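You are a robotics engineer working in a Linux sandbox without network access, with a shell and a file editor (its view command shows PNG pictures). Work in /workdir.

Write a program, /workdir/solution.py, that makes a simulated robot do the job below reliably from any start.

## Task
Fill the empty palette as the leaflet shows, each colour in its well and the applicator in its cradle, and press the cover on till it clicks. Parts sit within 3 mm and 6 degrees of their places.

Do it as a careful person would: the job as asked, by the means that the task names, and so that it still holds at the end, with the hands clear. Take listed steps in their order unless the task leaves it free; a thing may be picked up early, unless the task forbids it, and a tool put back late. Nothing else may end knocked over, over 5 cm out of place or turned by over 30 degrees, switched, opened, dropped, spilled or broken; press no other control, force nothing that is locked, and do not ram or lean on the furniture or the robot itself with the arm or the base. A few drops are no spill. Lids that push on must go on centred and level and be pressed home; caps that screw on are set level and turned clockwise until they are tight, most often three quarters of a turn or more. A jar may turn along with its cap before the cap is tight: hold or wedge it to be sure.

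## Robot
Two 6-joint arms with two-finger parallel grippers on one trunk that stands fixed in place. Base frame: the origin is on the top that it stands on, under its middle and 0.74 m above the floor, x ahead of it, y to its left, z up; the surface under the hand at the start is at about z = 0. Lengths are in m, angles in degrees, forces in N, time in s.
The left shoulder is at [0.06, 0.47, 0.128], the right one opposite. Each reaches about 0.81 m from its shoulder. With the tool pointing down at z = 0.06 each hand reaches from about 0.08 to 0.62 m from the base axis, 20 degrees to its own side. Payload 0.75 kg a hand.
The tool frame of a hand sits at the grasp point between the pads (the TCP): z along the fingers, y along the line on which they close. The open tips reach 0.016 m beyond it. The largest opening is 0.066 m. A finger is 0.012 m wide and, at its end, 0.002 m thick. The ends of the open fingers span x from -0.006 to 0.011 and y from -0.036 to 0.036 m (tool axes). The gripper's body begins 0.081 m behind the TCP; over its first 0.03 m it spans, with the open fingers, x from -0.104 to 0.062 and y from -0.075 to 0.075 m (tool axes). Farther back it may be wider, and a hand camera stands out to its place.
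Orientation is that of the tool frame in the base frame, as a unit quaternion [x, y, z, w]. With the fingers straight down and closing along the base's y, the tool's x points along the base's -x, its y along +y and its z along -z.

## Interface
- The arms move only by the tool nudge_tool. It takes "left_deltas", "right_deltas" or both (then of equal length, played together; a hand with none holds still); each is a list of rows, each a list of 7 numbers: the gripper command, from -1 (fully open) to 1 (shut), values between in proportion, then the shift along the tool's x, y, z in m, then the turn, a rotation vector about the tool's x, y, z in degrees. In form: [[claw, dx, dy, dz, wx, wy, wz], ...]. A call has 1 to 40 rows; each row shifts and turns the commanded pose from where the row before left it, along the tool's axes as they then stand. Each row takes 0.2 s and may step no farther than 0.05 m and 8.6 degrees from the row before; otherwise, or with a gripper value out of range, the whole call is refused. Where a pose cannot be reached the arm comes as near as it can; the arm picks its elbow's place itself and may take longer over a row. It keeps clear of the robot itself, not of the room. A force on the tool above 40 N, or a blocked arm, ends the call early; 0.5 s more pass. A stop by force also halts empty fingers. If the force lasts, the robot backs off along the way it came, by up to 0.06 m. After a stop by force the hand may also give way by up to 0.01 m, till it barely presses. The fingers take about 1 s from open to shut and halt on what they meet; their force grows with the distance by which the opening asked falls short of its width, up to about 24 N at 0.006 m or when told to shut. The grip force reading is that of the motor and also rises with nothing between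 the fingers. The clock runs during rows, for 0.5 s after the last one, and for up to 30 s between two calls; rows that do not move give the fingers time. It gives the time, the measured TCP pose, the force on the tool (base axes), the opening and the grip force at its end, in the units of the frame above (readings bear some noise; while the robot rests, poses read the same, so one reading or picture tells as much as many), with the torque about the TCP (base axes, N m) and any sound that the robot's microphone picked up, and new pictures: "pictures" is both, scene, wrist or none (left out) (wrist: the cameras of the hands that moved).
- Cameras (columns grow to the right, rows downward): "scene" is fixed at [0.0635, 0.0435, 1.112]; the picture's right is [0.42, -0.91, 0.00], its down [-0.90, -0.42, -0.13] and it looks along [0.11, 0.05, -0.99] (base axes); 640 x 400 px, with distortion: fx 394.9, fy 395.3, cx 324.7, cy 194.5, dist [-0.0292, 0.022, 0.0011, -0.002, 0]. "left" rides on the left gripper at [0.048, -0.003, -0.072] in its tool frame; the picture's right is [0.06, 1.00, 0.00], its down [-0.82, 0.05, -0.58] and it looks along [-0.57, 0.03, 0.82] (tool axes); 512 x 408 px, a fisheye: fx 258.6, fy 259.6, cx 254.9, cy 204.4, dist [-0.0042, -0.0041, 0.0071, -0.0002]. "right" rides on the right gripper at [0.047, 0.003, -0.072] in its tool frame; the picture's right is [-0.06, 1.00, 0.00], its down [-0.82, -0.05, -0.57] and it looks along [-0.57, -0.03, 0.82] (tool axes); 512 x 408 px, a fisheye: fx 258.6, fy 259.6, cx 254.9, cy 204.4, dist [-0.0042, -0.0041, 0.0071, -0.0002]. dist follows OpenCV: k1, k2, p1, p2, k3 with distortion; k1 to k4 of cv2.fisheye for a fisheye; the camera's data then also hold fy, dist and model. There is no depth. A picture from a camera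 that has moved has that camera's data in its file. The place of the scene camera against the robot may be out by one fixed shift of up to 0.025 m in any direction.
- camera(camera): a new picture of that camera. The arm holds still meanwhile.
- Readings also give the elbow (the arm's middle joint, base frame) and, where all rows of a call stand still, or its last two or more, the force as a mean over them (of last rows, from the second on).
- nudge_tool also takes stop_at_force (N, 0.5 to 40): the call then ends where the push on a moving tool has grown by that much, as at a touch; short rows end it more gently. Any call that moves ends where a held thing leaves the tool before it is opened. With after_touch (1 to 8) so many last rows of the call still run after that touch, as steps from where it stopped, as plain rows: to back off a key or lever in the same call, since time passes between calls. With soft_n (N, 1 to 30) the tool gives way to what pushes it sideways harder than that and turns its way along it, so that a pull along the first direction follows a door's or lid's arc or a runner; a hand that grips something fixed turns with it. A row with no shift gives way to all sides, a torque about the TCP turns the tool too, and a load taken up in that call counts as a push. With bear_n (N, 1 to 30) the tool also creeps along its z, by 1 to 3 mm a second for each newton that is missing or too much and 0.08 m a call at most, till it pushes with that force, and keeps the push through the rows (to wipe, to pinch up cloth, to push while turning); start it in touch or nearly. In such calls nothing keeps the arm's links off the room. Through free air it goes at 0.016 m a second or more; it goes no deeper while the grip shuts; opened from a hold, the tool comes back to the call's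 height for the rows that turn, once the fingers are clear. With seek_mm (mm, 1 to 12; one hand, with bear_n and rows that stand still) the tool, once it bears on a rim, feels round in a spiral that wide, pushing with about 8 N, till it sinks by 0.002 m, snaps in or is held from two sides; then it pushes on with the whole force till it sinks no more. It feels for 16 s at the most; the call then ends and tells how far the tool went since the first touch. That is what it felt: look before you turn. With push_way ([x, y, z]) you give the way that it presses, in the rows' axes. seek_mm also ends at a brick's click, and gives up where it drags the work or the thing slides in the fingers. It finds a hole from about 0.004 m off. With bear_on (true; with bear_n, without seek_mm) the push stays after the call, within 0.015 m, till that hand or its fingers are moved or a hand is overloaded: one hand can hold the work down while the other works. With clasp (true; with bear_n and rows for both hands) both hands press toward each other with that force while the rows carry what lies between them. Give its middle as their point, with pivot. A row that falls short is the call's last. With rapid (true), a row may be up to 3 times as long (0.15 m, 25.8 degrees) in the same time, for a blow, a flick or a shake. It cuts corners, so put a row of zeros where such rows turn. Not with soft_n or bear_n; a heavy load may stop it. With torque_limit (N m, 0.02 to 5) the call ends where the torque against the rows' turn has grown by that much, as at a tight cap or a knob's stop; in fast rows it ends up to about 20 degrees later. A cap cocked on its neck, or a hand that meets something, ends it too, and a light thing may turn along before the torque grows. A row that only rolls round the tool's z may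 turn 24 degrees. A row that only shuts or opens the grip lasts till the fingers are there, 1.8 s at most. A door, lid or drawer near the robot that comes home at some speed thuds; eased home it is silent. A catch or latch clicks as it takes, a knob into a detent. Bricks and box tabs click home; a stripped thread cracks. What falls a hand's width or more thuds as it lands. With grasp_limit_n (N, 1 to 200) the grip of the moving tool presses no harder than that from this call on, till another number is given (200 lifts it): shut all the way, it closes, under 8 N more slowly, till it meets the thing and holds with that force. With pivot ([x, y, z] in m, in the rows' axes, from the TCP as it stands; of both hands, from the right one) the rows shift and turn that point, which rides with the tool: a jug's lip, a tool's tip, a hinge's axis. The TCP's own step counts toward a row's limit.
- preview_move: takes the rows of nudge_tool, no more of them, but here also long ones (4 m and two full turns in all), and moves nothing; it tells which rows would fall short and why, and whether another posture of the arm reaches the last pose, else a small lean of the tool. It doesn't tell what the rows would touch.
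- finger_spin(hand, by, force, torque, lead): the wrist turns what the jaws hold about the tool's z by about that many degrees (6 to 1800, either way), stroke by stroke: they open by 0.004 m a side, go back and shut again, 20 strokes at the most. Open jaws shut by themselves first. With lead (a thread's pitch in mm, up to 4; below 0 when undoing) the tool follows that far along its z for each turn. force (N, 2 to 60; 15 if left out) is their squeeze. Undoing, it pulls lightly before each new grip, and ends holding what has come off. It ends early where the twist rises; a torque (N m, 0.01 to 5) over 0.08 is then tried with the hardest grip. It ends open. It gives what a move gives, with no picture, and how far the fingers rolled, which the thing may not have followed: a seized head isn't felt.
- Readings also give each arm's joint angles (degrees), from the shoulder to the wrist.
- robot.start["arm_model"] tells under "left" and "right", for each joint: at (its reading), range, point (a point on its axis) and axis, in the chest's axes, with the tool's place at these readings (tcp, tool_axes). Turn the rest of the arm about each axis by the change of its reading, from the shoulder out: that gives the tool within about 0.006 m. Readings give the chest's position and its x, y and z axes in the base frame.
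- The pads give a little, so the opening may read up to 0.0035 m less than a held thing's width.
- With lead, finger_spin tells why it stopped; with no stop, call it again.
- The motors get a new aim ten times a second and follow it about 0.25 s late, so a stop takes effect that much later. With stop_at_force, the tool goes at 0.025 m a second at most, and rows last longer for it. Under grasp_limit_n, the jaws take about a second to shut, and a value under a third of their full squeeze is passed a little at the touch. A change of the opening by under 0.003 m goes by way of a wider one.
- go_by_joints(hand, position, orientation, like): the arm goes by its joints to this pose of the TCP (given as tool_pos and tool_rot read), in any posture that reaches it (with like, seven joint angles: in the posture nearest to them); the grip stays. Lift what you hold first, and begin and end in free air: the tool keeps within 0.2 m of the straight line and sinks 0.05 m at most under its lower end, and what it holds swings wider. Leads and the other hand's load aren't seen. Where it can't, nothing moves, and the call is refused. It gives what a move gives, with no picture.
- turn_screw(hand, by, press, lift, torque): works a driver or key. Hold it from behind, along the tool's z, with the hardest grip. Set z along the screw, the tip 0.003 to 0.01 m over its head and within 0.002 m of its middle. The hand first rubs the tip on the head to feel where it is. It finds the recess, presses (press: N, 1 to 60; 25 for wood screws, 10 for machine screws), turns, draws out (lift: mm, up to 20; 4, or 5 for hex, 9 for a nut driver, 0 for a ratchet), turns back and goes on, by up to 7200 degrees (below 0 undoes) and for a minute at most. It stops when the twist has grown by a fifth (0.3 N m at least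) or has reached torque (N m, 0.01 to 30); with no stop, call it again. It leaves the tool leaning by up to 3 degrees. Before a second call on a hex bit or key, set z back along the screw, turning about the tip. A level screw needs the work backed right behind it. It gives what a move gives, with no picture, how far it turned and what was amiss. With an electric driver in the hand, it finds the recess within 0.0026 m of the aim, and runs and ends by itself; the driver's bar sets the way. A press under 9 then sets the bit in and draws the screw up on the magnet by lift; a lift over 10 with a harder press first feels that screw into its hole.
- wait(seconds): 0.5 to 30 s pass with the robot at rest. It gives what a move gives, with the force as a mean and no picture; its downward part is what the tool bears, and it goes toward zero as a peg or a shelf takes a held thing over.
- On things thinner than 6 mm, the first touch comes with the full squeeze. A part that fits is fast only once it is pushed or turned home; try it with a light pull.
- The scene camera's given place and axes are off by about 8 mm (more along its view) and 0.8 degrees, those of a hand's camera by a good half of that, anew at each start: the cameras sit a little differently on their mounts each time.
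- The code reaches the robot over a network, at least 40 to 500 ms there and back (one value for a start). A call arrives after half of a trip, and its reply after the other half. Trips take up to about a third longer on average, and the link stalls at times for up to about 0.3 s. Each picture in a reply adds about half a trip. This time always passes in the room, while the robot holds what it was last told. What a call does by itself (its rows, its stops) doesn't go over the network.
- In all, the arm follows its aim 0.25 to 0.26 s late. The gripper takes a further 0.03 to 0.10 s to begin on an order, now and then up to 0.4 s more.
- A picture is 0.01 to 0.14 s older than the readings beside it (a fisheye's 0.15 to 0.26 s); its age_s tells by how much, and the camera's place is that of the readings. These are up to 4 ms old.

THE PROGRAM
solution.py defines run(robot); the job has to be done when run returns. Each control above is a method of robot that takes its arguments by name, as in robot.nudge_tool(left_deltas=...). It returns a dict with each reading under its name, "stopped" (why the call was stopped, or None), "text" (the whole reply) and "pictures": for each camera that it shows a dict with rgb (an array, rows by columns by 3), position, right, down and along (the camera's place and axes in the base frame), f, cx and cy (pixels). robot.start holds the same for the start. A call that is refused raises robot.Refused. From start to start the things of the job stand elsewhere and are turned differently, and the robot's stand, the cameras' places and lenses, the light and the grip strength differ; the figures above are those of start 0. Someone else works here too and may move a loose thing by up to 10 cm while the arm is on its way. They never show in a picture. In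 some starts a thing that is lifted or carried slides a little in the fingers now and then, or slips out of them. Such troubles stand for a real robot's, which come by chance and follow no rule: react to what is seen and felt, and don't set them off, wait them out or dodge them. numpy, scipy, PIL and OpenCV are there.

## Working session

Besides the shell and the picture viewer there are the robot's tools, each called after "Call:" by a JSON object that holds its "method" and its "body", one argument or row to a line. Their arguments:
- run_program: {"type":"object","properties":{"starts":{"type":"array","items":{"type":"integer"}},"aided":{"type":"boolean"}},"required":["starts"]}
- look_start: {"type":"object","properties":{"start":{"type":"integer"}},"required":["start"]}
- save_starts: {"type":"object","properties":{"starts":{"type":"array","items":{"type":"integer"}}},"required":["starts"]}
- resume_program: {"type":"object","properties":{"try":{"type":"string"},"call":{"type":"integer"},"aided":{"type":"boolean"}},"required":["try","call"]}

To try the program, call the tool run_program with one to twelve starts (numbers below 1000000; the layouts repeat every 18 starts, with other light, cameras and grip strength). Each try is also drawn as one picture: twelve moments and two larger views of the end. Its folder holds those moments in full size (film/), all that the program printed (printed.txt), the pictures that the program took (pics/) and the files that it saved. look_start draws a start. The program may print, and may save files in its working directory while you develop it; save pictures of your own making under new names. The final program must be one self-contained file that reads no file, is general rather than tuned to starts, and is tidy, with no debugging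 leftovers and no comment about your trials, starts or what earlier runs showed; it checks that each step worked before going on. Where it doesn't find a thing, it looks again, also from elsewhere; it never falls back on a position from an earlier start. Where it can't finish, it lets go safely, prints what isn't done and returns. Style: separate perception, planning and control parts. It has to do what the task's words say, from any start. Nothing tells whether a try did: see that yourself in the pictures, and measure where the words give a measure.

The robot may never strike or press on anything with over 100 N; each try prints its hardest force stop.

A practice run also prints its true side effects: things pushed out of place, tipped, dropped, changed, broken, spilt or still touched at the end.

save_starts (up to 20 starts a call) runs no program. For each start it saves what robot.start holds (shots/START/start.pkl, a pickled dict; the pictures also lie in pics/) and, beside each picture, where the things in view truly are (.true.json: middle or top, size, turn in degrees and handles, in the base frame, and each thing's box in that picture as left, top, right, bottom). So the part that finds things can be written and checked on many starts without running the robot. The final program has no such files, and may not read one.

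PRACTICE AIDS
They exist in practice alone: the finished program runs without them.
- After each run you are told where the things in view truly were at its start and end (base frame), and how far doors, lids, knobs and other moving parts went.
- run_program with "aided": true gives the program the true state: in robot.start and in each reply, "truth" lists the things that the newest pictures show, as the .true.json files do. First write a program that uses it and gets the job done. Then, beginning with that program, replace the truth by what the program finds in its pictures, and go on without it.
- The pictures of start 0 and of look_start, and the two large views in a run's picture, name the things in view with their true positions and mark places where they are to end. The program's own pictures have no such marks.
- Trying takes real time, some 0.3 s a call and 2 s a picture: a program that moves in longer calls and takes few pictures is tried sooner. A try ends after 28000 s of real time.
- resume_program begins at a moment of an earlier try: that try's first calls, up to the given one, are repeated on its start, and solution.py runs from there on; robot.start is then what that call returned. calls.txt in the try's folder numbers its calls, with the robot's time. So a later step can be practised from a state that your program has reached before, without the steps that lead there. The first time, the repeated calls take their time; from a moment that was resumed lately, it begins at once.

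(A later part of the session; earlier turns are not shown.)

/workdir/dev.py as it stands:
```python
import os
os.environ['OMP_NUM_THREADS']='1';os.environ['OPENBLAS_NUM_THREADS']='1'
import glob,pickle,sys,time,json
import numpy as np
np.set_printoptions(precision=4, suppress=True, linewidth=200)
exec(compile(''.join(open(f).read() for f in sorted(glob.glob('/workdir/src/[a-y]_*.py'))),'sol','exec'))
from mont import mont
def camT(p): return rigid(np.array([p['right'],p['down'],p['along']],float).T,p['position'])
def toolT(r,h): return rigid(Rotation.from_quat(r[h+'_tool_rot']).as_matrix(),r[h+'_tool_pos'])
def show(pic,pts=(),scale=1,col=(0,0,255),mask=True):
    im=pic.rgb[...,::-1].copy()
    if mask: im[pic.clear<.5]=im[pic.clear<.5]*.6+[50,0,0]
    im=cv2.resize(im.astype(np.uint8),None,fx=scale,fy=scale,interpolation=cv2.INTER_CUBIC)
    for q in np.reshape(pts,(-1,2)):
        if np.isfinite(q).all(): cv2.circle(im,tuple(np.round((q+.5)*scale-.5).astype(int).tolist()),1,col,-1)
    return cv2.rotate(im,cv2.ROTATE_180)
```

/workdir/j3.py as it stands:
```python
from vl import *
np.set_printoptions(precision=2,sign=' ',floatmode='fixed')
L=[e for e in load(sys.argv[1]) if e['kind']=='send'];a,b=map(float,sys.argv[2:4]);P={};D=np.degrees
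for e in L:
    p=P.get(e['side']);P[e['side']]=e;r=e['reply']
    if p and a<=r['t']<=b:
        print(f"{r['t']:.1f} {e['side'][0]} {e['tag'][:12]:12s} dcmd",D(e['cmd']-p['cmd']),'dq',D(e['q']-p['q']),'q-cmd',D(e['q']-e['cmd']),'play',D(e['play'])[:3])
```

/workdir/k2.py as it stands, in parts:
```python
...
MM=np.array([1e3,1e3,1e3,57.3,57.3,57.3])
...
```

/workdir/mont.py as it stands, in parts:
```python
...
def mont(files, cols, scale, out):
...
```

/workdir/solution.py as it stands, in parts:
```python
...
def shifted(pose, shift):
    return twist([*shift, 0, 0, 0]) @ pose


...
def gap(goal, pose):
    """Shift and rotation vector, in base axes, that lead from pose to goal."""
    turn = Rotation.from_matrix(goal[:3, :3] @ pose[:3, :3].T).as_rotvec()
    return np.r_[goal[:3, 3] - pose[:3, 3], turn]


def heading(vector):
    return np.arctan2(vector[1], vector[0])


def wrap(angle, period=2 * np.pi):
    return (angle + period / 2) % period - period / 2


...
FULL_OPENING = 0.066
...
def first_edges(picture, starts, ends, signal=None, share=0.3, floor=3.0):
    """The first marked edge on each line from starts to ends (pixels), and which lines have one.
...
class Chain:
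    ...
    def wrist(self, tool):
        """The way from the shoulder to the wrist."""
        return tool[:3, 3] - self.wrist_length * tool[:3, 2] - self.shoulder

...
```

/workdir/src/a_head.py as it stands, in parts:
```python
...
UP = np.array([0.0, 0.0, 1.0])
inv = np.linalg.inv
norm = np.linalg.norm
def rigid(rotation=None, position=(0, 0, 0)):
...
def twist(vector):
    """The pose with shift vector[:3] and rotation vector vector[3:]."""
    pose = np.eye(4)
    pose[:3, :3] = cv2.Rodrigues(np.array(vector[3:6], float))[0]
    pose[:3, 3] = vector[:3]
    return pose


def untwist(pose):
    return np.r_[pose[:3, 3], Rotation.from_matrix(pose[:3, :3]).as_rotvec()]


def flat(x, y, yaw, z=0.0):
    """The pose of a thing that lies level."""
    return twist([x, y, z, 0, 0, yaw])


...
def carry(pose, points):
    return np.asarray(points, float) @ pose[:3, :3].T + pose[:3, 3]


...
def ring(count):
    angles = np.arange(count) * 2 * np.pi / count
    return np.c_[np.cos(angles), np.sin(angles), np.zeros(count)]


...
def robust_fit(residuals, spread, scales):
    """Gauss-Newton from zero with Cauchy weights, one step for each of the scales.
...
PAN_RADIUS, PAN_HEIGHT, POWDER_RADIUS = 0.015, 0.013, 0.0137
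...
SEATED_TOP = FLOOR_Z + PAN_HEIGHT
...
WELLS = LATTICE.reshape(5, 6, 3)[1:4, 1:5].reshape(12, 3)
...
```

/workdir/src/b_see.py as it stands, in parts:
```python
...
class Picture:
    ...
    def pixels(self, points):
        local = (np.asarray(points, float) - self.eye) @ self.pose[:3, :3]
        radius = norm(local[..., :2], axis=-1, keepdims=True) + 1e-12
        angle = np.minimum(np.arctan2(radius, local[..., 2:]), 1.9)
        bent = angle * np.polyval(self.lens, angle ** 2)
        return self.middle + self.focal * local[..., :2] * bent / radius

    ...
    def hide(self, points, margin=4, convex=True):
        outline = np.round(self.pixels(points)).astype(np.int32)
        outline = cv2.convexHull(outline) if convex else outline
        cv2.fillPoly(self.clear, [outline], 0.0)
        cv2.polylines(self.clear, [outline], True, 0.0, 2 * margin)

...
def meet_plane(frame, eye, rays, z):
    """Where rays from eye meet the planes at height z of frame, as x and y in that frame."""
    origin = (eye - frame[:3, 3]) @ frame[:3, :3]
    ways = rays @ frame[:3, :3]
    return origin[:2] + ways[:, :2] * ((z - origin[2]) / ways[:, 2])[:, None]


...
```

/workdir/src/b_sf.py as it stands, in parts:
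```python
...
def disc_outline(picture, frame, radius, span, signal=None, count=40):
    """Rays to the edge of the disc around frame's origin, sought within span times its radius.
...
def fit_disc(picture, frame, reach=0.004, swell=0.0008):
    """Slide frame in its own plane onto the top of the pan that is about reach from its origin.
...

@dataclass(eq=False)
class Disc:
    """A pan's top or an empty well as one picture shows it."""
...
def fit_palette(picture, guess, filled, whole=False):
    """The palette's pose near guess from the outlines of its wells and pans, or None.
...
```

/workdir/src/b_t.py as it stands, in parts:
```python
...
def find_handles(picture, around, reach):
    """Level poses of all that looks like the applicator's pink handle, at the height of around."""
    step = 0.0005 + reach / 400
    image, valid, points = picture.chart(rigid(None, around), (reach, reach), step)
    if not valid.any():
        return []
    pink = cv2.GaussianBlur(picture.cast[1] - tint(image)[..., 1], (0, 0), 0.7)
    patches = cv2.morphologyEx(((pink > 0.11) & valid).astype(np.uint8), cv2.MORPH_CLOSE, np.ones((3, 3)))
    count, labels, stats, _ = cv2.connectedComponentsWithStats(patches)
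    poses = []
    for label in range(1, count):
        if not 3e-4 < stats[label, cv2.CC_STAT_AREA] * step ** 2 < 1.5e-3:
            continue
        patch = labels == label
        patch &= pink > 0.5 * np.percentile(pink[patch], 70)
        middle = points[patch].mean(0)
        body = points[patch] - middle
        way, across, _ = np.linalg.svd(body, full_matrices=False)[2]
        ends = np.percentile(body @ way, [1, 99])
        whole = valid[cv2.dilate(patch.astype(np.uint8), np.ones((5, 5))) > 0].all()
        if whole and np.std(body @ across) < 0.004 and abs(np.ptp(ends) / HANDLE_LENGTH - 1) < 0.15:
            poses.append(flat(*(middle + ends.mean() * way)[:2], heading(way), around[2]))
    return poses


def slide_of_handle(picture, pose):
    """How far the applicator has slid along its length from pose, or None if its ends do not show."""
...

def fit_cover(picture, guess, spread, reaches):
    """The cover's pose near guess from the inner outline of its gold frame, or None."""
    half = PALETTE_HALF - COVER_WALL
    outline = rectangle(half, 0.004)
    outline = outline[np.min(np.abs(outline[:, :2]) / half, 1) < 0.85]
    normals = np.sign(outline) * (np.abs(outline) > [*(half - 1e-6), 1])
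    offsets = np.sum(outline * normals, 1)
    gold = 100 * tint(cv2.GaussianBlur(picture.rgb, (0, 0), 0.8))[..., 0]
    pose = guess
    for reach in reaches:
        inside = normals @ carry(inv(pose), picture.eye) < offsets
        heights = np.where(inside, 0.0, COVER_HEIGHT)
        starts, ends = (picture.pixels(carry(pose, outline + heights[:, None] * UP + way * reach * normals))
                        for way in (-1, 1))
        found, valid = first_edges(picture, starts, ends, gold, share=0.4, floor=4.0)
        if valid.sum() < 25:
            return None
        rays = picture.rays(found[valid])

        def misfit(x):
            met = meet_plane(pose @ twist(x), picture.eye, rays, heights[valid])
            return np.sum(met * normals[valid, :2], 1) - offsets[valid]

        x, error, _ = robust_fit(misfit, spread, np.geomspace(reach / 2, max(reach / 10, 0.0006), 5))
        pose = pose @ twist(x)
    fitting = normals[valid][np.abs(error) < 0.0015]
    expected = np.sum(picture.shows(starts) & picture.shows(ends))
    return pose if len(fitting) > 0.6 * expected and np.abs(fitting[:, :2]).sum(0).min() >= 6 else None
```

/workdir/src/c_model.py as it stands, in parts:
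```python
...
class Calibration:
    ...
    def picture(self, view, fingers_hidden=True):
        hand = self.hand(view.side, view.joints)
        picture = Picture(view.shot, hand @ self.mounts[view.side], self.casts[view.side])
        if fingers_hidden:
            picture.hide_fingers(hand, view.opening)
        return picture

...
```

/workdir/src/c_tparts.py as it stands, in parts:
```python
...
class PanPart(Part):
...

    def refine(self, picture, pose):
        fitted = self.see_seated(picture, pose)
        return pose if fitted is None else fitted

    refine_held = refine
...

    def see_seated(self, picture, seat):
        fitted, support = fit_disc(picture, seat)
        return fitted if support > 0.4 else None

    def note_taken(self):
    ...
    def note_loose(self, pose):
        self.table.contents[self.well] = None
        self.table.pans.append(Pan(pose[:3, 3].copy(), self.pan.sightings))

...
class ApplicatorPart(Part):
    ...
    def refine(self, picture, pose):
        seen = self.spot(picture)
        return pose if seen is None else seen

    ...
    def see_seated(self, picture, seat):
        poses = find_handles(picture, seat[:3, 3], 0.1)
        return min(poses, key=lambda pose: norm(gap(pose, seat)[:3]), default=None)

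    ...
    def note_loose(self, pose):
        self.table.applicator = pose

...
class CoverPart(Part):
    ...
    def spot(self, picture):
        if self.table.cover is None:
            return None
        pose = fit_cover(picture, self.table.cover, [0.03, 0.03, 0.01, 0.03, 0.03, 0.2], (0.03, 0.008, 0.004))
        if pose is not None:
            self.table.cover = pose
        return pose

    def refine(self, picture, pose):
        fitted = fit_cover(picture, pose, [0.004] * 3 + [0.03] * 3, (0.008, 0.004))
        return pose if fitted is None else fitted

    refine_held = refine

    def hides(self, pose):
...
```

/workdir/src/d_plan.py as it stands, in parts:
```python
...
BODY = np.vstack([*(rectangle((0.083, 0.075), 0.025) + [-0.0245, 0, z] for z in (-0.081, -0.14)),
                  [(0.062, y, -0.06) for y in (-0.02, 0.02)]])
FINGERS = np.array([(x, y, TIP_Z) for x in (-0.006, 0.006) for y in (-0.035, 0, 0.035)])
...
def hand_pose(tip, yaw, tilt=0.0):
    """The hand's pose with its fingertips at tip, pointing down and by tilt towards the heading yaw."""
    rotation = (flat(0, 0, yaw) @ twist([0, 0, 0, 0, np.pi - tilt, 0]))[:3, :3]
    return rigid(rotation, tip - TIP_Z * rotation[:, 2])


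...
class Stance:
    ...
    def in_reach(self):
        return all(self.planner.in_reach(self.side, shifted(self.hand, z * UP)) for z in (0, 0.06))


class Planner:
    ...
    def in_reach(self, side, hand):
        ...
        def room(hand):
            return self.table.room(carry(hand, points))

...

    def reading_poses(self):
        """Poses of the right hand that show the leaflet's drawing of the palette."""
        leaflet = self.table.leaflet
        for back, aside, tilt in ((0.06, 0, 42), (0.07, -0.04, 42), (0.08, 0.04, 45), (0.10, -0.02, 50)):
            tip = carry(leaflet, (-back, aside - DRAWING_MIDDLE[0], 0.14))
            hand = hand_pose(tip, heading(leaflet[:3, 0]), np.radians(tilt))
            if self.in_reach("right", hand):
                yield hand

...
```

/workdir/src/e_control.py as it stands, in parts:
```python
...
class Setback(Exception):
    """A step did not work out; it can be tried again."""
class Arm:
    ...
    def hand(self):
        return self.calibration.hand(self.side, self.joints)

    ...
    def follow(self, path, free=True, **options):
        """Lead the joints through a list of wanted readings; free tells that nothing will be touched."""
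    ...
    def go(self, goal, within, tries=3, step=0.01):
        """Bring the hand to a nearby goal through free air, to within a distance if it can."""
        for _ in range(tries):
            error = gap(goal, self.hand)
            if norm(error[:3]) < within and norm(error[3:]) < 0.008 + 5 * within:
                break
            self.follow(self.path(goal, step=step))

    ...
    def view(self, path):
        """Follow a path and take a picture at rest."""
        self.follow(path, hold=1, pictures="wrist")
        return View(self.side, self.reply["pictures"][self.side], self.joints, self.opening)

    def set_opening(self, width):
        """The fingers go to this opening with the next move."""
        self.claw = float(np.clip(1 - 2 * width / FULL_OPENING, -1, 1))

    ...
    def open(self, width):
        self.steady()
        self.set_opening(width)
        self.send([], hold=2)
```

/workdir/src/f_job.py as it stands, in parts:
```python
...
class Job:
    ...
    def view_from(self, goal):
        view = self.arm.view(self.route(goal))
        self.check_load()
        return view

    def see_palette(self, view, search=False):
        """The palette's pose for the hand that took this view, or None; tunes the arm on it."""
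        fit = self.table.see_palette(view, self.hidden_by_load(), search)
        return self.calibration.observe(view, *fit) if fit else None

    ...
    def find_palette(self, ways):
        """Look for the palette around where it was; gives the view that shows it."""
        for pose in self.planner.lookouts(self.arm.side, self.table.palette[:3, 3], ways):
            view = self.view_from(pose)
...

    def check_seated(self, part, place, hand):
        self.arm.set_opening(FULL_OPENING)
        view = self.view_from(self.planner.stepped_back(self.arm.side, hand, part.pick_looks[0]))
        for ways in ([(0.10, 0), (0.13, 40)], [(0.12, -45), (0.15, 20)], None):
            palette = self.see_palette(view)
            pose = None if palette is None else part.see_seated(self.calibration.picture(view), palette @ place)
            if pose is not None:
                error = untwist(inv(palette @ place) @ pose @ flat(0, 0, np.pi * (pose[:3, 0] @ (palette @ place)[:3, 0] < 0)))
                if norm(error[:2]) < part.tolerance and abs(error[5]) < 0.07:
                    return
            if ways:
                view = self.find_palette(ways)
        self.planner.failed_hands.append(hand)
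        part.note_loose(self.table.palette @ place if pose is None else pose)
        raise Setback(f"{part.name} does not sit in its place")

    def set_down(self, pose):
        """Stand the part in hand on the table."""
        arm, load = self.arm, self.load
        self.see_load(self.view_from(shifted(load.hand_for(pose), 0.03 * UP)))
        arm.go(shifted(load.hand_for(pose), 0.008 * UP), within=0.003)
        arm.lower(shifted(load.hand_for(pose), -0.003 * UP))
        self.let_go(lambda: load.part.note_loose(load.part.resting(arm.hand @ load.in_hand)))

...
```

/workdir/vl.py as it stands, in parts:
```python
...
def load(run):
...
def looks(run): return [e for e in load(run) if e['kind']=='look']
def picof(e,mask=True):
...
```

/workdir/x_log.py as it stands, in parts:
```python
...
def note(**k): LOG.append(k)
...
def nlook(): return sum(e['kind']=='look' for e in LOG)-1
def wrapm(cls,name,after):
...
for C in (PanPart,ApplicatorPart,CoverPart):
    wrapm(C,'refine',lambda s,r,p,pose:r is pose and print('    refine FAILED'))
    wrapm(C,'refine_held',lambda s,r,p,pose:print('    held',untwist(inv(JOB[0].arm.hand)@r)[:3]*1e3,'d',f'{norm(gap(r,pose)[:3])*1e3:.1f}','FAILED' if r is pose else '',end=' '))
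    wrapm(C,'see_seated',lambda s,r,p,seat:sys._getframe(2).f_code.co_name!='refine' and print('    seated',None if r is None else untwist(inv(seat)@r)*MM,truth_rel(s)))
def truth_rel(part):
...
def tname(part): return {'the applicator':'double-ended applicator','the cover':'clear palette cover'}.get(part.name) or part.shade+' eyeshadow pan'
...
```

View /workdir/v/a.png

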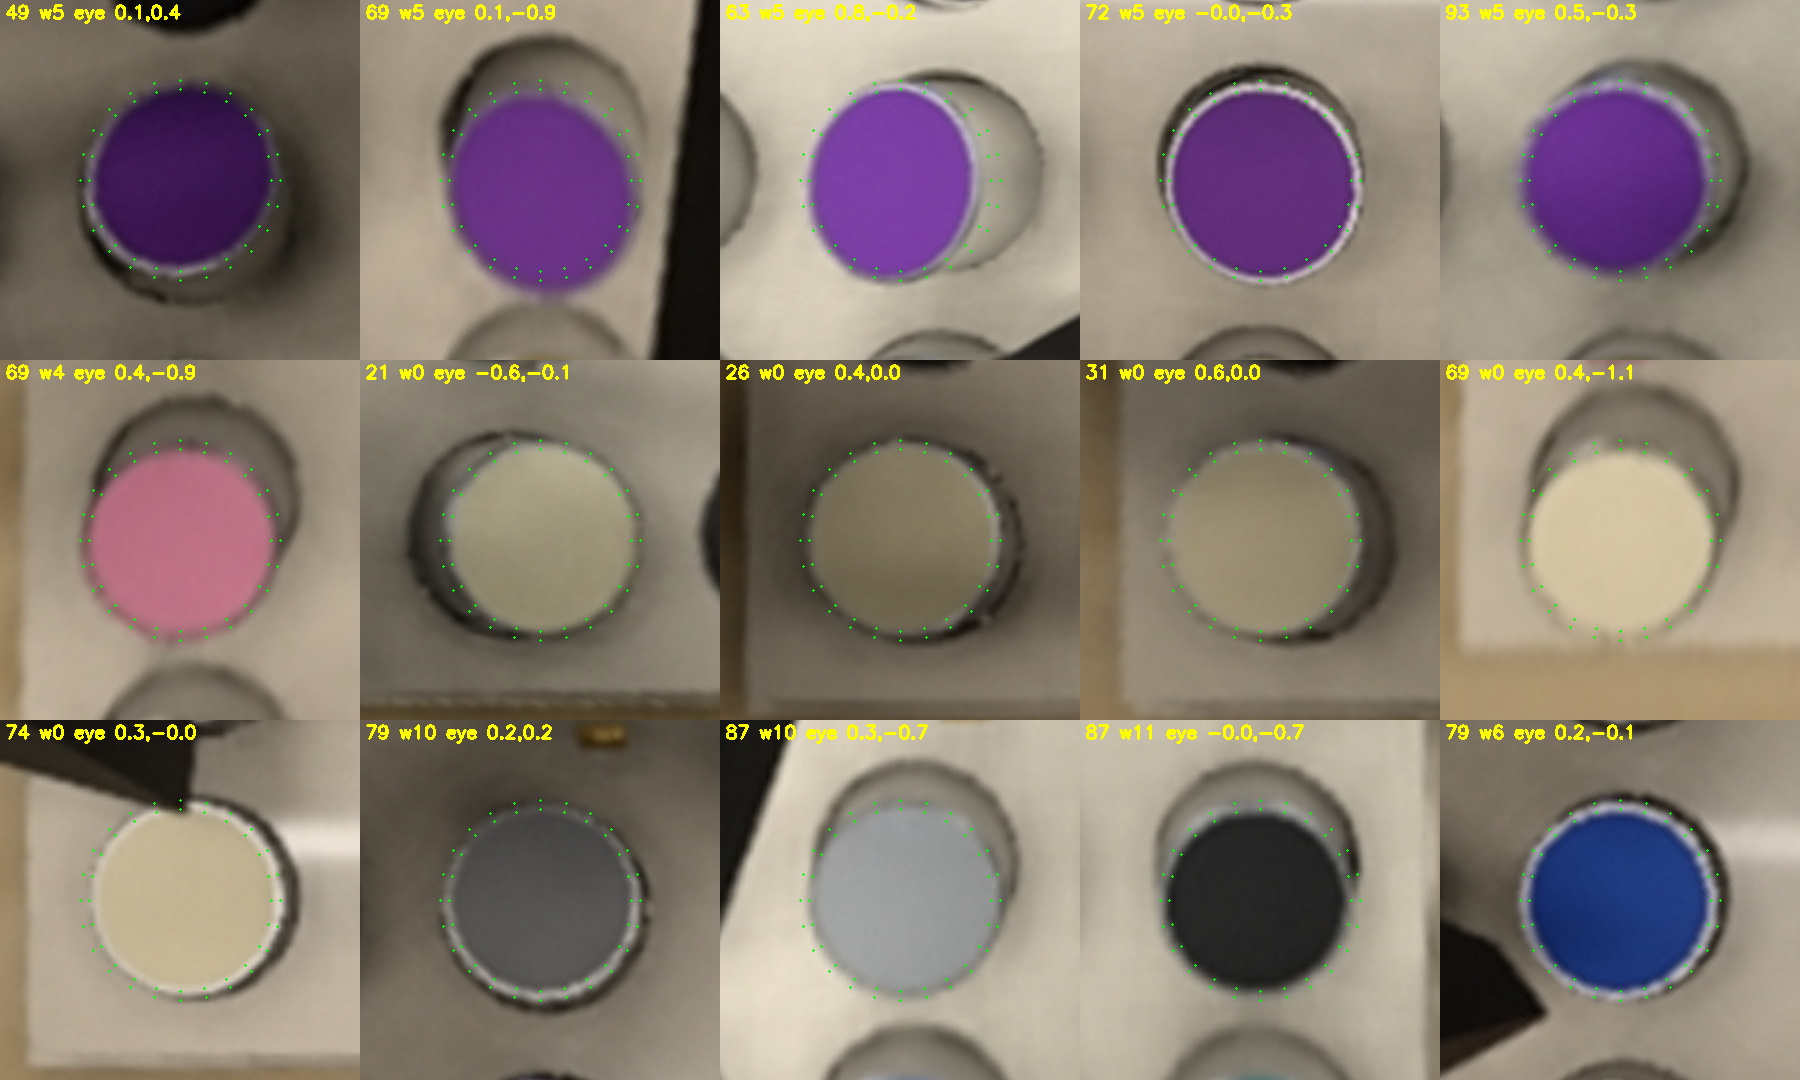

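```bash
cd /workdir && cat > k4.py <<'E'
from vl import *
np.set_printoptions(precision=2, suppress=True, linewidth=220)
def tilt_fit(picture, frame):
    for span,scales in (((0.3, 1.45),(2e-3,1e-3,1e-3)), ((0.75, 1.25),(7e-4,4e-4,4e-4))):
        rays, share = disc_outline(picture, frame, POWDER_RADIUS, span, count=60)
        if len(rays) < 40: return None
        x, error, _ = robust_fit(lambda x: norm(meet_plane(frame @ twist([*x[:2], 0, *x[2:4], 0]), picture.eye, rays, 0.0), axis=1) - POWDER_RADIUS - x[4],
                                 [.004,.004,.2,.2,.0006], scales)
        frame = frame @ twist([*x[:2], 0, *x[2:4], 0])
    return frame,np.sum(np.abs(error)<.0005)/60
if __name__=='__main__':
  L=load('014')
  for e in L:
    if e['kind']!='look' or not 18<e['n']<110 or not e['tag'].startswith(('check','find','seat')): continue
    p=picof(e);pal=flat(*e['state'][:3])
    if e['in_hand'] is not None: p.hide(carry(e['hand']@e['in_hand'], np.vstack([PAN_RADIUS * ring(16) + z * UP for z in (0, -.013)])),3)
    f=fit_palette(p,pal,e['filled'])
    if not f: continue
    s=f"{e['n']:3d} ";any_=False
    for w in range(12):
        if not e['filled'][w]: continue
        seat=f[0]@rigid(None,WELLS[w]+SEATED_TOP*UP);r=tilt_fit(p,seat)
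        eye=carry(inv(seat),p.eye);sl=norm(eye[:2])/eye[2]
        if r is None or sl<.55: s+='       -      ';continue
        t=untwist(inv(seat)@r[0]);any_=True
        s+=f'{np.degrees(norm(t[3:5])):4.1f}({sl:3.1f},{r[1]*10:1.0f})   '[:14].ljust(14)
    if any_: print(s)
E
python k4.py
```

```text
 21  1.1(0.6,9)   
 31  1.2(0.6,10)         -             -      
 39  1.4(1.6,9)    2.3(1.3,8)    0.3(1.0,8)    1.8(0.7,10)  
 42        -             -       2.5(0.8,9)    1.6(1.2,8)   
 43        -             -       2.7(0.9,10)   1.5(1.3,9)   
 44        -             -             -             -       1.0(0.6,10)  
 47        -             -             -       1.1(0.7,9)          -      
 48        -             -             -       0.7(0.9,9)          -      
 62        -             -             -             -       1.1(1.1,10)   9.8(0.7,10)         -      
 63        -             -             -       6.3(0.6,9)    1.5(1.3,9)    8.8(0.9,8)          -      
 64        -             -       0.8(1.0,8)    1.1(1.0,9)          -             -       1.0(0.8,9)    2.8(0.7,9)   
 67        -             -             -             -             -             -       0.4(0.8,10)   2.2(1.2,6)   
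 68        -             -             -             -             -             -       0.8(0.9,9)          -      
 69  0.9(1.2,9)          -             -             -       0.5(0.9,10)   5.1(0.9,6)          -             -       3.3(0.7,9)   
 72        -             -             -       0.6(1.0,9)          -             -             -       0.9(0.8,9)          -      
 73        -             -             -       0.4(1.1,9)          -             -             -       1.1(0.9,10)         -      
 74        -             -             -       2.6(0.6,10)         -             -             -             -       2.6(0.6,6)          -      
 77        -       1.3(0.8,10)   2.0(0.6,9)          -             -             -             -             -             -             -      
 78        -       1.7(0.8,10)   1.5(0.7,9)          -             -             -             -             -             -             -      
 85        -             -             -       1.6(0.8,9)          -             -             -             -       0.8(1.1,9)    0.3(0.7,10)         -      
 86        -             -             -       1.2(1.0,9)          -             -             -       4.7(0.6,8)    1.2(1.3,8)    0.6(0.9,9)          -      
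 87        -             -       1.0(1.3,8)    2.9(1.3,8)          -             -       2.1(1.1,9)    1.4(1.0,9)          -             -       5.9(0.8,8)    0.2(0.7,10)  
 90        -             -       1.6(1.2,9)          -             -             -       0.5(0.8,10)   1.0(0.8,9)          -             -             -             -      
 91        -             -       1.7(1.2,9)          -             -             -       0.7(0.8,10)   0.9(0.9,9)          -             -             -             -      
 92        -             -             -       2.1(0.9,6)    0.7(1.4,10)   0.7(1.1,8)          -             -       3.1(1.3,7)    1.2(1.0,9)    2.2(0.7,7)          -      
 93  0.5(1.0,10)   3.7(0.8,8)    2.2(0.6,6)    1.2(0.6,10)   0.8(0.8,10)   2.7(0.6,10)         -             -             -             -             -             -      
 94        -       0.1(0.7,10)   1.3(0.6,8)    5.7(0.7,6)    1.2(0.6,7)          -             -             -             -             -             -             -      
 97        -             -       1.3(1.1,9)    1.7(1.2,7)          -             -       1.8(0.7,10)   1.0(0.8,9)          -             -             -             -      
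 98        -             -       1.3(1.2,8)          -             -             -       0.4(0.8,10)   0.8(0.9,10)         -             -             -             -      
 99        -             -             -       1.2(0.9,8)    1.2(1.4,8)    2.1(1.1,6)          -             -       3.6(1.3,7)    0.9(1.0,10)   3.1(0.7,7)          -      
100  1.0(0.9,9)    3.3(0.7,8)    2.4(0.6,6)    2.1(0.6,10)   0.9(0.8,10)   2.0(0.6,10)         -             -             -             -             -             -      
101        -       1.3(0.7,9)    3.0(0.6,8)    4.4(0.7,6)    2.3(0.6,7)          -             -             -             -             -             -             -      
104        -             -       0.9(1.1,9)    0.9(1.1,8)          -             -       2.3(0.7,10)   1.9(0.8,9)          -             -             -             -      
105        -             -       1.3(1.2,9)          -             -             -       0.7(0.8,9)    0.4(0.9,10)         -             -             -             -      
106        -             -             -       1.5(0.9,8)    0.8(1.4,8)    2.1(1.1,6)          -             -       3.3(1.3,8)    2.0(1.0,9)    1.4(0.7,7)          -      
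107  0.5(0.9,10)   3.8(0.7,9)    3.1(0.6,6)    1.8(0.6,10)   0.9(0.8,9)    2.2(0.6,10)         -             -             -             -             -             -      
108        -       0.3(0.7,10)   2.2(0.6,8)    3.7(0.7,7)    0.8(0.6,7)          -             -             -             -             -             -             -      
```

```bash
cd /workdir && cat > k6.py <<'E'
from vl import *
np.set_printoptions(precision=1, suppress=True, linewidth=220)
L=looks('014');ims=[]
for n,xy in [(75,(.4378,.1734,.017)),(55,(.3075,.291,.017)),(80,(.5109,.367,.013)),(27,(.2372,.3968,.013)),(45,(.2474,.1192,.017))]:
  c=np.array(xy)
  for k in (n,n+1):
    e=L[k];p=picof(e);f,s=fit_disc(p,rigid(None,c),.01);f,s=fit_disc(p,f);print(k,e['tag'],f[:3,3]*1e3,s,'age',e['shot'].get('age_s'),'eye',p.eye*1e3)
    st=.00015;x,y=np.meshgrid(*[np.arange(-.027,.027,st)]*2);px=p.pixels(carry(f,np.stack([x,y,0*x],-1))).astype(np.float32)
    im=cv2.remap(e['shot']['rgb'][...,::-1].copy(),px[...,0],px[...,1],cv2.INTER_CUBIC)
    for r in (POWDER_RADIUS,):
        for q in ring(24)*r: cv2.circle(im,tuple(np.round((q[:2]+.027)/st).astype(int).tolist()),1,(0,255,0),-1)
    ims.append(im)
mont(ims[::2]+ims[1::2],5,.8,'v/a.png')
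E
python k6.py; python j3.py 014 472 484 | cut -c1-200;  python j3.py 014 332 345 | cut -c1-200
```

```text
75 pick<install [434.5 172.2  17. ] 0.7 age 0.247 eye [534.4 200.2 176.3]
76 pick<install [437.7 173.4  17. ] 0.95 age 0.239 eye [444.3 178.1 141.7]
55 pick<install [310.8 287.9  17. ] 1.0 age 0.224 eye [265.8 424.8 164.3]
56 pick<install [309.7 290.4  17. ] 1.0 age 0.242 eye [297.1 333.2 126.5]
80 pick<install [517.5 365.4  13. ] 0.95 age 0.234 eye [378.1 399.8 161.7]
81 pick<install [514.7 366.4  13. ] 0.975 age 0.252 eye [471.4 375.7 123.1]
27 pick<install [239.1 398.4  13. ] 0.875 age 0.247 eye [154.2 417.8 168.4]
28 pick<install [238.5 399.   13. ] 0.925 age 0.232 eye [226.8 399.  134.7]
45 pick<install [247.3 119.3  17. ] 0.875 age 0.225 eye [345.1 145.2 174.5]
46 pick<install [247.7 119.4  17. ] 1.0 age 0.24 eye [258.2 124.8 142.2]
475.0 l view<view<pi dcmd [-28.01 -21.03  36.80   0.54 -18.71  -6.65] dq [-27.91 -19.71  35.73   0.85 -18.44  -6.48] q-cmd [ 0.22  1.62 -0.79 -0.04  0.51  0.05] play [ 0.23  0.74  0.45]
477.6 l view<view<pi dcmd [10.13 -4.83 17.97 -4.77 -7.62 15.27] dq [ 9.60 -6.61 18.39 -4.68 -7.87 14.68] q-cmd [-0.31 -0.16 -0.37  0.05  0.26 -0.54] play [ 0.23  0.74  0.45]
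479.3 l go<pick<inst dcmd [-0.80  2.12  0.24 -0.66 -2.19  0.63] dq [-0.20  2.20  0.18 -1.09 -2.00  1.28] q-cmd [ 0.29 -0.08 -0.43 -0.38  0.44  0.11] play [ 0.23  0.74  0.45]
480.2 l steady<close dcmd [ 0.27 -0.74 -0.45  0.01  0.18 -0.36] dq [ 0.00  0.01 -0.02  0.02 -0.18 -0.29] q-cmd [ 0.03  0.67  0.00 -0.38  0.08  0.18] play [ 0.27  0.74  0.45]
481.9 l close<close< dcmd [ 0.00  0.00  0.00  0.00  0.00  0.00] dq [ 0.00 -0.01  0.01  0.07 -0.00 -0.07] q-cmd [ 0.03  0.66  0.01 -0.30  0.08  0.11] play [ 0.27  0.74  0.45]
483.5 l rise<pick<in dcmd [ 0.00 -2.80 -1.78  1.26  3.01 -2.37] dq [-0.00 -2.21 -1.27  1.11  3.05 -2.02] q-cmd [ 0.02  1.26  0.52 -0.45  0.11  0.46] play [ 0.27  0.74  0.45]
332.0 l view<view<ch dcmd [ 0.00 -1.28 -3.64  0.37  4.35 -0.74] dq [ 0.08 -1.39 -3.95  0.30  4.11 -0.71] q-cmd [ 0.07  2.12 -0.63 -0.55  0.55  0.11] play [ 0.24  0.56  0.35]
340.0 l view<view<pi dcmd [-41.10 -60.10  88.30   6.59  -7.45 108.78] dq [-41.08 -61.89  88.51   7.14  -7.80 108.33] q-cmd [ 0.09  0.34 -0.41  0.00  0.20 -0.33] play [ 0.24  0.56  0.35]
342.6 l view<view<pi dcmd [ 13.77  19.03 -11.32  -0.62  -5.41  13.01] dq [ 13.39  18.39 -11.40  -0.87  -5.22  13.38] q-cmd [-0.29 -0.30 -0.49 -0.25  0.39  0.04] play [ 0.24  0.56  0.35]
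344.2 l go<pick<inst dcmd [-1.04  1.13  2.12  0.50 -3.50 -1.27] dq [-0.49  1.01  2.29  0.37 -3.79 -0.57] q-cmd [ 0.26 -0.41 -0.31 -0.38  0.10  0.74] play [ 0.24  0.56  0.35]
345.0 l steady<close dcmd [ 0.26 -0.56 -0.33 -0.13  0.04  0.32] dq [-0.02 -0.02  0.02  0.04  0.21 -0.24] q-cmd [-0.02  0.13  0.03 -0.21  0.27  0.18] play [ 0.26  0.56  0.35]
```

View /workdir/v/a.png

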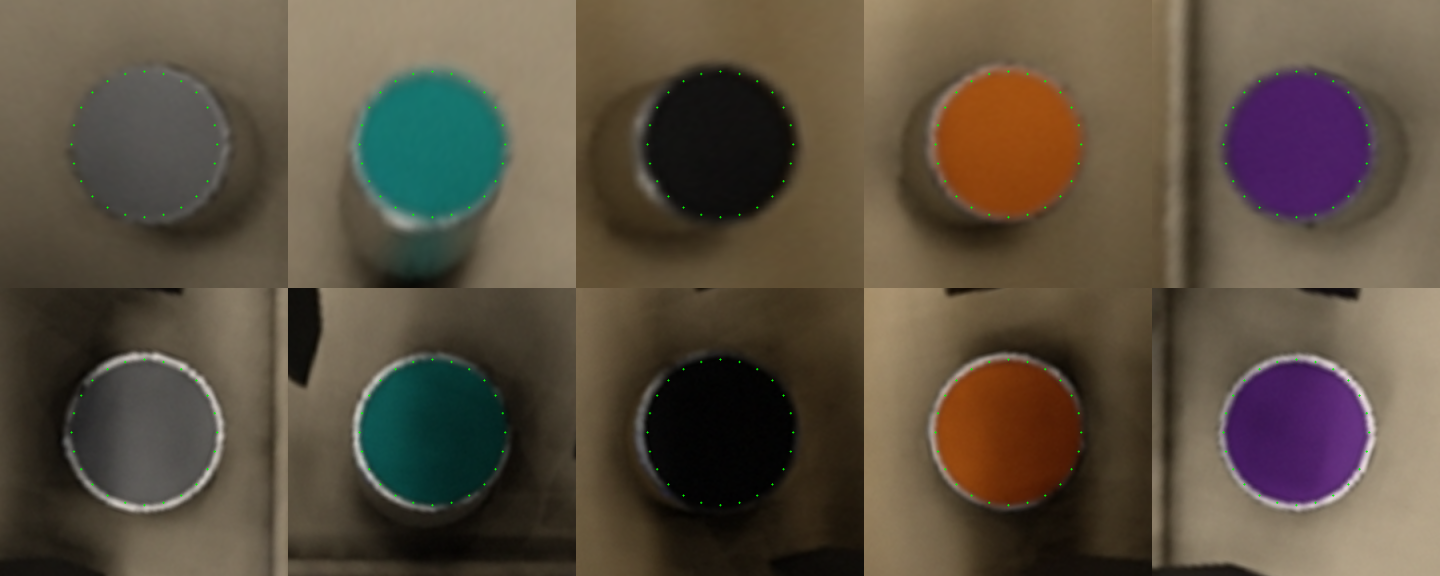

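```bash
cd /workdir && python - <<'E'
import re
def sub(f,a,b,n=1):
    s=open(f).read();assert s.count(a)>=1,(f,a);open(f,'w').write(s.replace(a,b) if n==0 else s.replace(a,b,n))
sub('src/b_t.py','''def fit_cover(picture, guess, spread, reaches):
    """The cover's pose near guess from the inner outline of its gold frame, or None."""
''','''def fit_cover(picture, guess, spread, reaches, way):
    """The cover's pose near guess from the inner outline of its gold frame, or None.

    The outline is sought outwards (way 1) or, past whatever shows through the lid, inwards (-1).
    """
''')
sub('src/b_t.py','''heights[:, None] * UP + way * reach * normals))
                        for way in (-1, 1))
        found, valid = first_edges(picture, starts, ends, gold, share=0.4, floor=4.0)''','''heights[:, None] * UP + end * reach * normals))
                        for end in (-way, way))
        found, valid = first_edges(picture, starts, ends, way * gold, share=0.45, floor=4.0)''')
sub('src/b_t.py','''            poses.append(flat(*(middle + ends.mean() * way)[:2], heading(way), around[2]))
''','''            pose = flat(*(middle + ends.mean() * way)[:2], heading(way), around[2])
            poses.append(pose @ flat(slide_of_handle(picture, pose) or 0.0, 0, 0))
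''')
sub('src/b_sf.py','''@dataclass(eq=False)
class Disc:''','''def fit_seated_disc(pictures):
    """The pose, with its tilt, of a pan's top near the origin of the pictures' frame; or None."""
    pose = np.eye(4)
    for span, scales in (((0.3, 1.45), (2e-3, 1e-3, 1e-3)), ((0.75, 1.25), (7e-4, 4e-4, 4e-4))):
        outlines = [(picture.eye, disc_outline(picture, pose, POWDER_RADIUS, span, count=60)[0])
                    for picture in pictures]

        def misfit(x):
            met = np.vstack([meet_plane(pose @ twist([*x[:5], 0]), eye, rays, 0.0) for eye, rays in outlines])
            return norm(met, axis=1) - POWDER_RADIUS - x[5]

        x, error, _ = robust_fit(misfit, [0.004, 0.004, 0.002, 0.2, 0.2, 0.002], scales)
        pose = pose @ twist([*x[:5], 0])
    return pose if np.sum(np.abs(error) < 0.0006) > 25 * len(pictures) else None


@dataclass(eq=False)
class Disc:''')
s=open('src/c_tparts.py').read()
s=s.replace('''        fitted = self.see_seated(picture, pose)
        return pose if fitted is None else fitted
''','''        fitted, support = fit_disc(picture, pose)
        return fitted if support > 0.4 else pose
''')
s=s.replace('''    def see_seated(self, picture, seat):
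        fitted, support = fit_disc(picture, seat)
        return fitted if support > 0.4 else None
''','''    def see_seated(self, pictures):
        return fit_seated_disc(pictures)

    def misfit(self, pose):
        """A pan caught on the rim of its well leans, and its top is higher."""
        return max(norm(pose[:2, 3]) / 0.0025, (norm(pose[:2, 2]) / 0.08 + pose[2, 3] / 0.0011) / 2)
''')
s=s.replace('''    def see_seated(self, picture, seat):
        poses = find_handles(picture, seat[:3, 3], 0.1)
        return min(poses, key=lambda pose: norm(gap(pose, seat)[:3]), default=None)
''','''    def see_seated(self, pictures):
        seen = [(*pose[:2, 3], wrap(heading(pose[:3, 0]), np.pi)) for picture in pictures
                for pose in find_handles(picture, np.zeros(3), 0.08)]
        return flat(*np.median(seen, 0)) if seen else None

    def misfit(self, pose):
        return max(norm(pose[:2, 3]) / 0.0022, abs(pose[1, 0]) / 0.04)
''')
s=s.replace('''(0.03, 0.008, 0.004))''','''(0.03, 0.008, 0.004), 1)''')
s=s.replace('''        fitted = fit_cover(picture, pose, [0.004] * 3 + [0.03] * 3, (0.008, 0.004))
        return pose if fitted is None else fitted

    refine_held = refine
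''','''        fitted = fit_cover(picture, pose, [0.004] * 3 + [0.03] * 3, (0.008, 0.004), way)
        return pose if fitted is None else fitted

    def refine_held(self, picture, pose):
        return self.refine(picture, pose, -1)
''')
s=s.replace('''    def refine(self, picture, pose):
        fitted = fit_cover''','''    def refine(self, picture, pose, way=1):
        fitted = fit_cover''')
s=s.replace('''    def see_seated(self, picture, seat):
        return fit_cover(picture, seat, [0.004] * 3 + [0.03] * 3, (0.008, 0.004))
''','''    def see_seated(self, pictures):
        return fit_cover(pictures[-1], np.eye(4), [0.004] * 3 + [0.03] * 3, (0.006, 0.003), -1)

    def misfit(self, pose):
        return max(norm(pose[:3, 3]) / 0.004, norm(pose[:2, 2]) / 0.05)
''')
s=re.sub(r'    tolerance = [0-9.]+\n','',s)
open('src/c_tparts.py','w').write(s)
sub('src/d_plan.py','''    def reading_poses(self):''','''    def inspections(self, side, hand, point):
        """Up to three poses, turned much like hand, that show a point at a slant from different sides."""
        yaw, options = heading(-hand[:3, 0]), []
        for turn, bearing in product(np.radians(np.arange(-90, 91, 15)), np.radians([0, -75, 75])):
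            eye = carry(flat(*point[:2], yaw + turn + bearing), (-0.11, 0, 0))
            pose = hand_pose(carry(flat(*eye[:2], yaw + turn), (0.045, 0, point[2] + 0.03)), yaw + turn)
            stretch = norm(self.calibration.chains[side].wrist(pose))
            if stretch < 0.585 and self.table.room(carry(pose, np.vstack([BODY, FINGERS]))) > 0.015:
                options.append((0.02 * abs(turn) + 0.01 * abs(bearing), eye, pose))
        eyes = []
        while options and len(eyes) < 3:
            merits = [min((norm(eye - other) for other in eyes), default=0) - cost for cost, eye, _ in options]
            _, eye, pose = options.pop(np.argmax(merits))
            if self.in_reach(side, pose):
                eyes.append(eye)
                yield pose

    def reading_poses(self):''')
s=open('src/f_job.py').read()
a=s.index('    def check_seated(');b=s.index('    def set_down(')
s=s[:a]+'''    def inspect(self, part, place):
        """How the part sits against its place, or None; looks from more sides while in doubt."""
        self.arm.set_opening(FULL_OPENING)
        pictures, pose = [], None
        for lookout in self.planner.inspections(self.arm.side, self.arm.hand, (self.table.palette @ place)[:3, 3]):
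            view = self.view_from(lookout)
            palette = self.see_palette(view)
            if palette is not None:
                pictures.append(self.calibration.picture(view))
                pictures[-1].pose = inv(palette @ place) @ pictures[-1].pose
                pose = part.see_seated(pictures)
                if pose is not None and part.misfit(pose) < 0.35 * len(pictures):
                    break
        return pose

    def check_seated(self, part, place, hand):
        pose = self.inspect(part, place)
        if pose is None:
            self.find_palette([(0.11, 0), (0.13, -50), (0.13, 50), (0.17, 0)])
            pose = self.inspect(part, place)
        if pose is None or part.misfit(pose) > 1:
            self.planner.failed_hands.append(hand)
            part.note_loose(self.table.palette @ place @ (np.eye(4) if pose is None else pose))
            raise Setback(f"{part.name} does not sit in its place")

'''+s[b:]
open('src/f_job.py','w').write(s)
sub('src/e_control.py','self.follow(path, hold=1, pictures="wrist")','self.follow(path, hold=2, pictures="wrist")')
sub('x_log.py',"""    wrapm(C,'see_seated',lambda s,r,p,seat:sys._getframe(2).f_code.co_name!='refine' and print('    seated',None if r is None else untwist(inv(seat)@r)*MM,truth_rel(s)))""",
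"""    wrapm(C,'see_seated',lambda s,r,p:print(f'    seated #{nlook()}',None if r is None else (untwist(r)*MM,f'{s.misfit(r):.2f}'),truth_rel(s)))""")
sub('x_log.py',"lambda s,r,p,pose:r is pose and","lambda s,r,p,pose,*a:r is pose and")
E
cat > x_tip.py <<'E'

def _seat_off(f):
    def w(self,hand):
        p=self.load.part
        if isinstance(p,PanPart) and p.well in TIPSET:
            a=p.well*2.4;hand=shifted(hand,0.0024*np.array([np.cos(a),np.sin(a),0]));self.arm.go(shifted(hand,.009*UP),within=.001)
        return f(self,hand)
    return w
TIPSET={0,2,4,7,9,10,11}
Job.press_in=_seat_off(Job.press_in)
def check_seated(self,part,place,hand):
    m=part.misfit;self.arm.set_opening(FULL_OPENING);pics=[]
    for lookout in self.planner.inspections(self.arm.side, self.arm.hand, (self.table.palette @ place)[:3, 3]):
        view=self.view_from(lookout);palette=self.see_palette(view)
        if palette is not None:
            pics.append(self.calibration.picture(view));pics[-1].pose=inv(palette@place)@pics[-1].pose;part.see_seated(pics)
            note(kind='insp',name=part.name,n=nlook(),pose=pics[-1].pose,truth=TRUE.get(tname(part)))
Job.check_seated=check_seated
E
python build.py x_log.py x_tip.py && python -c "import ast;ast.parse(open('solution.py').read())"
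```

```text
(no output)
```

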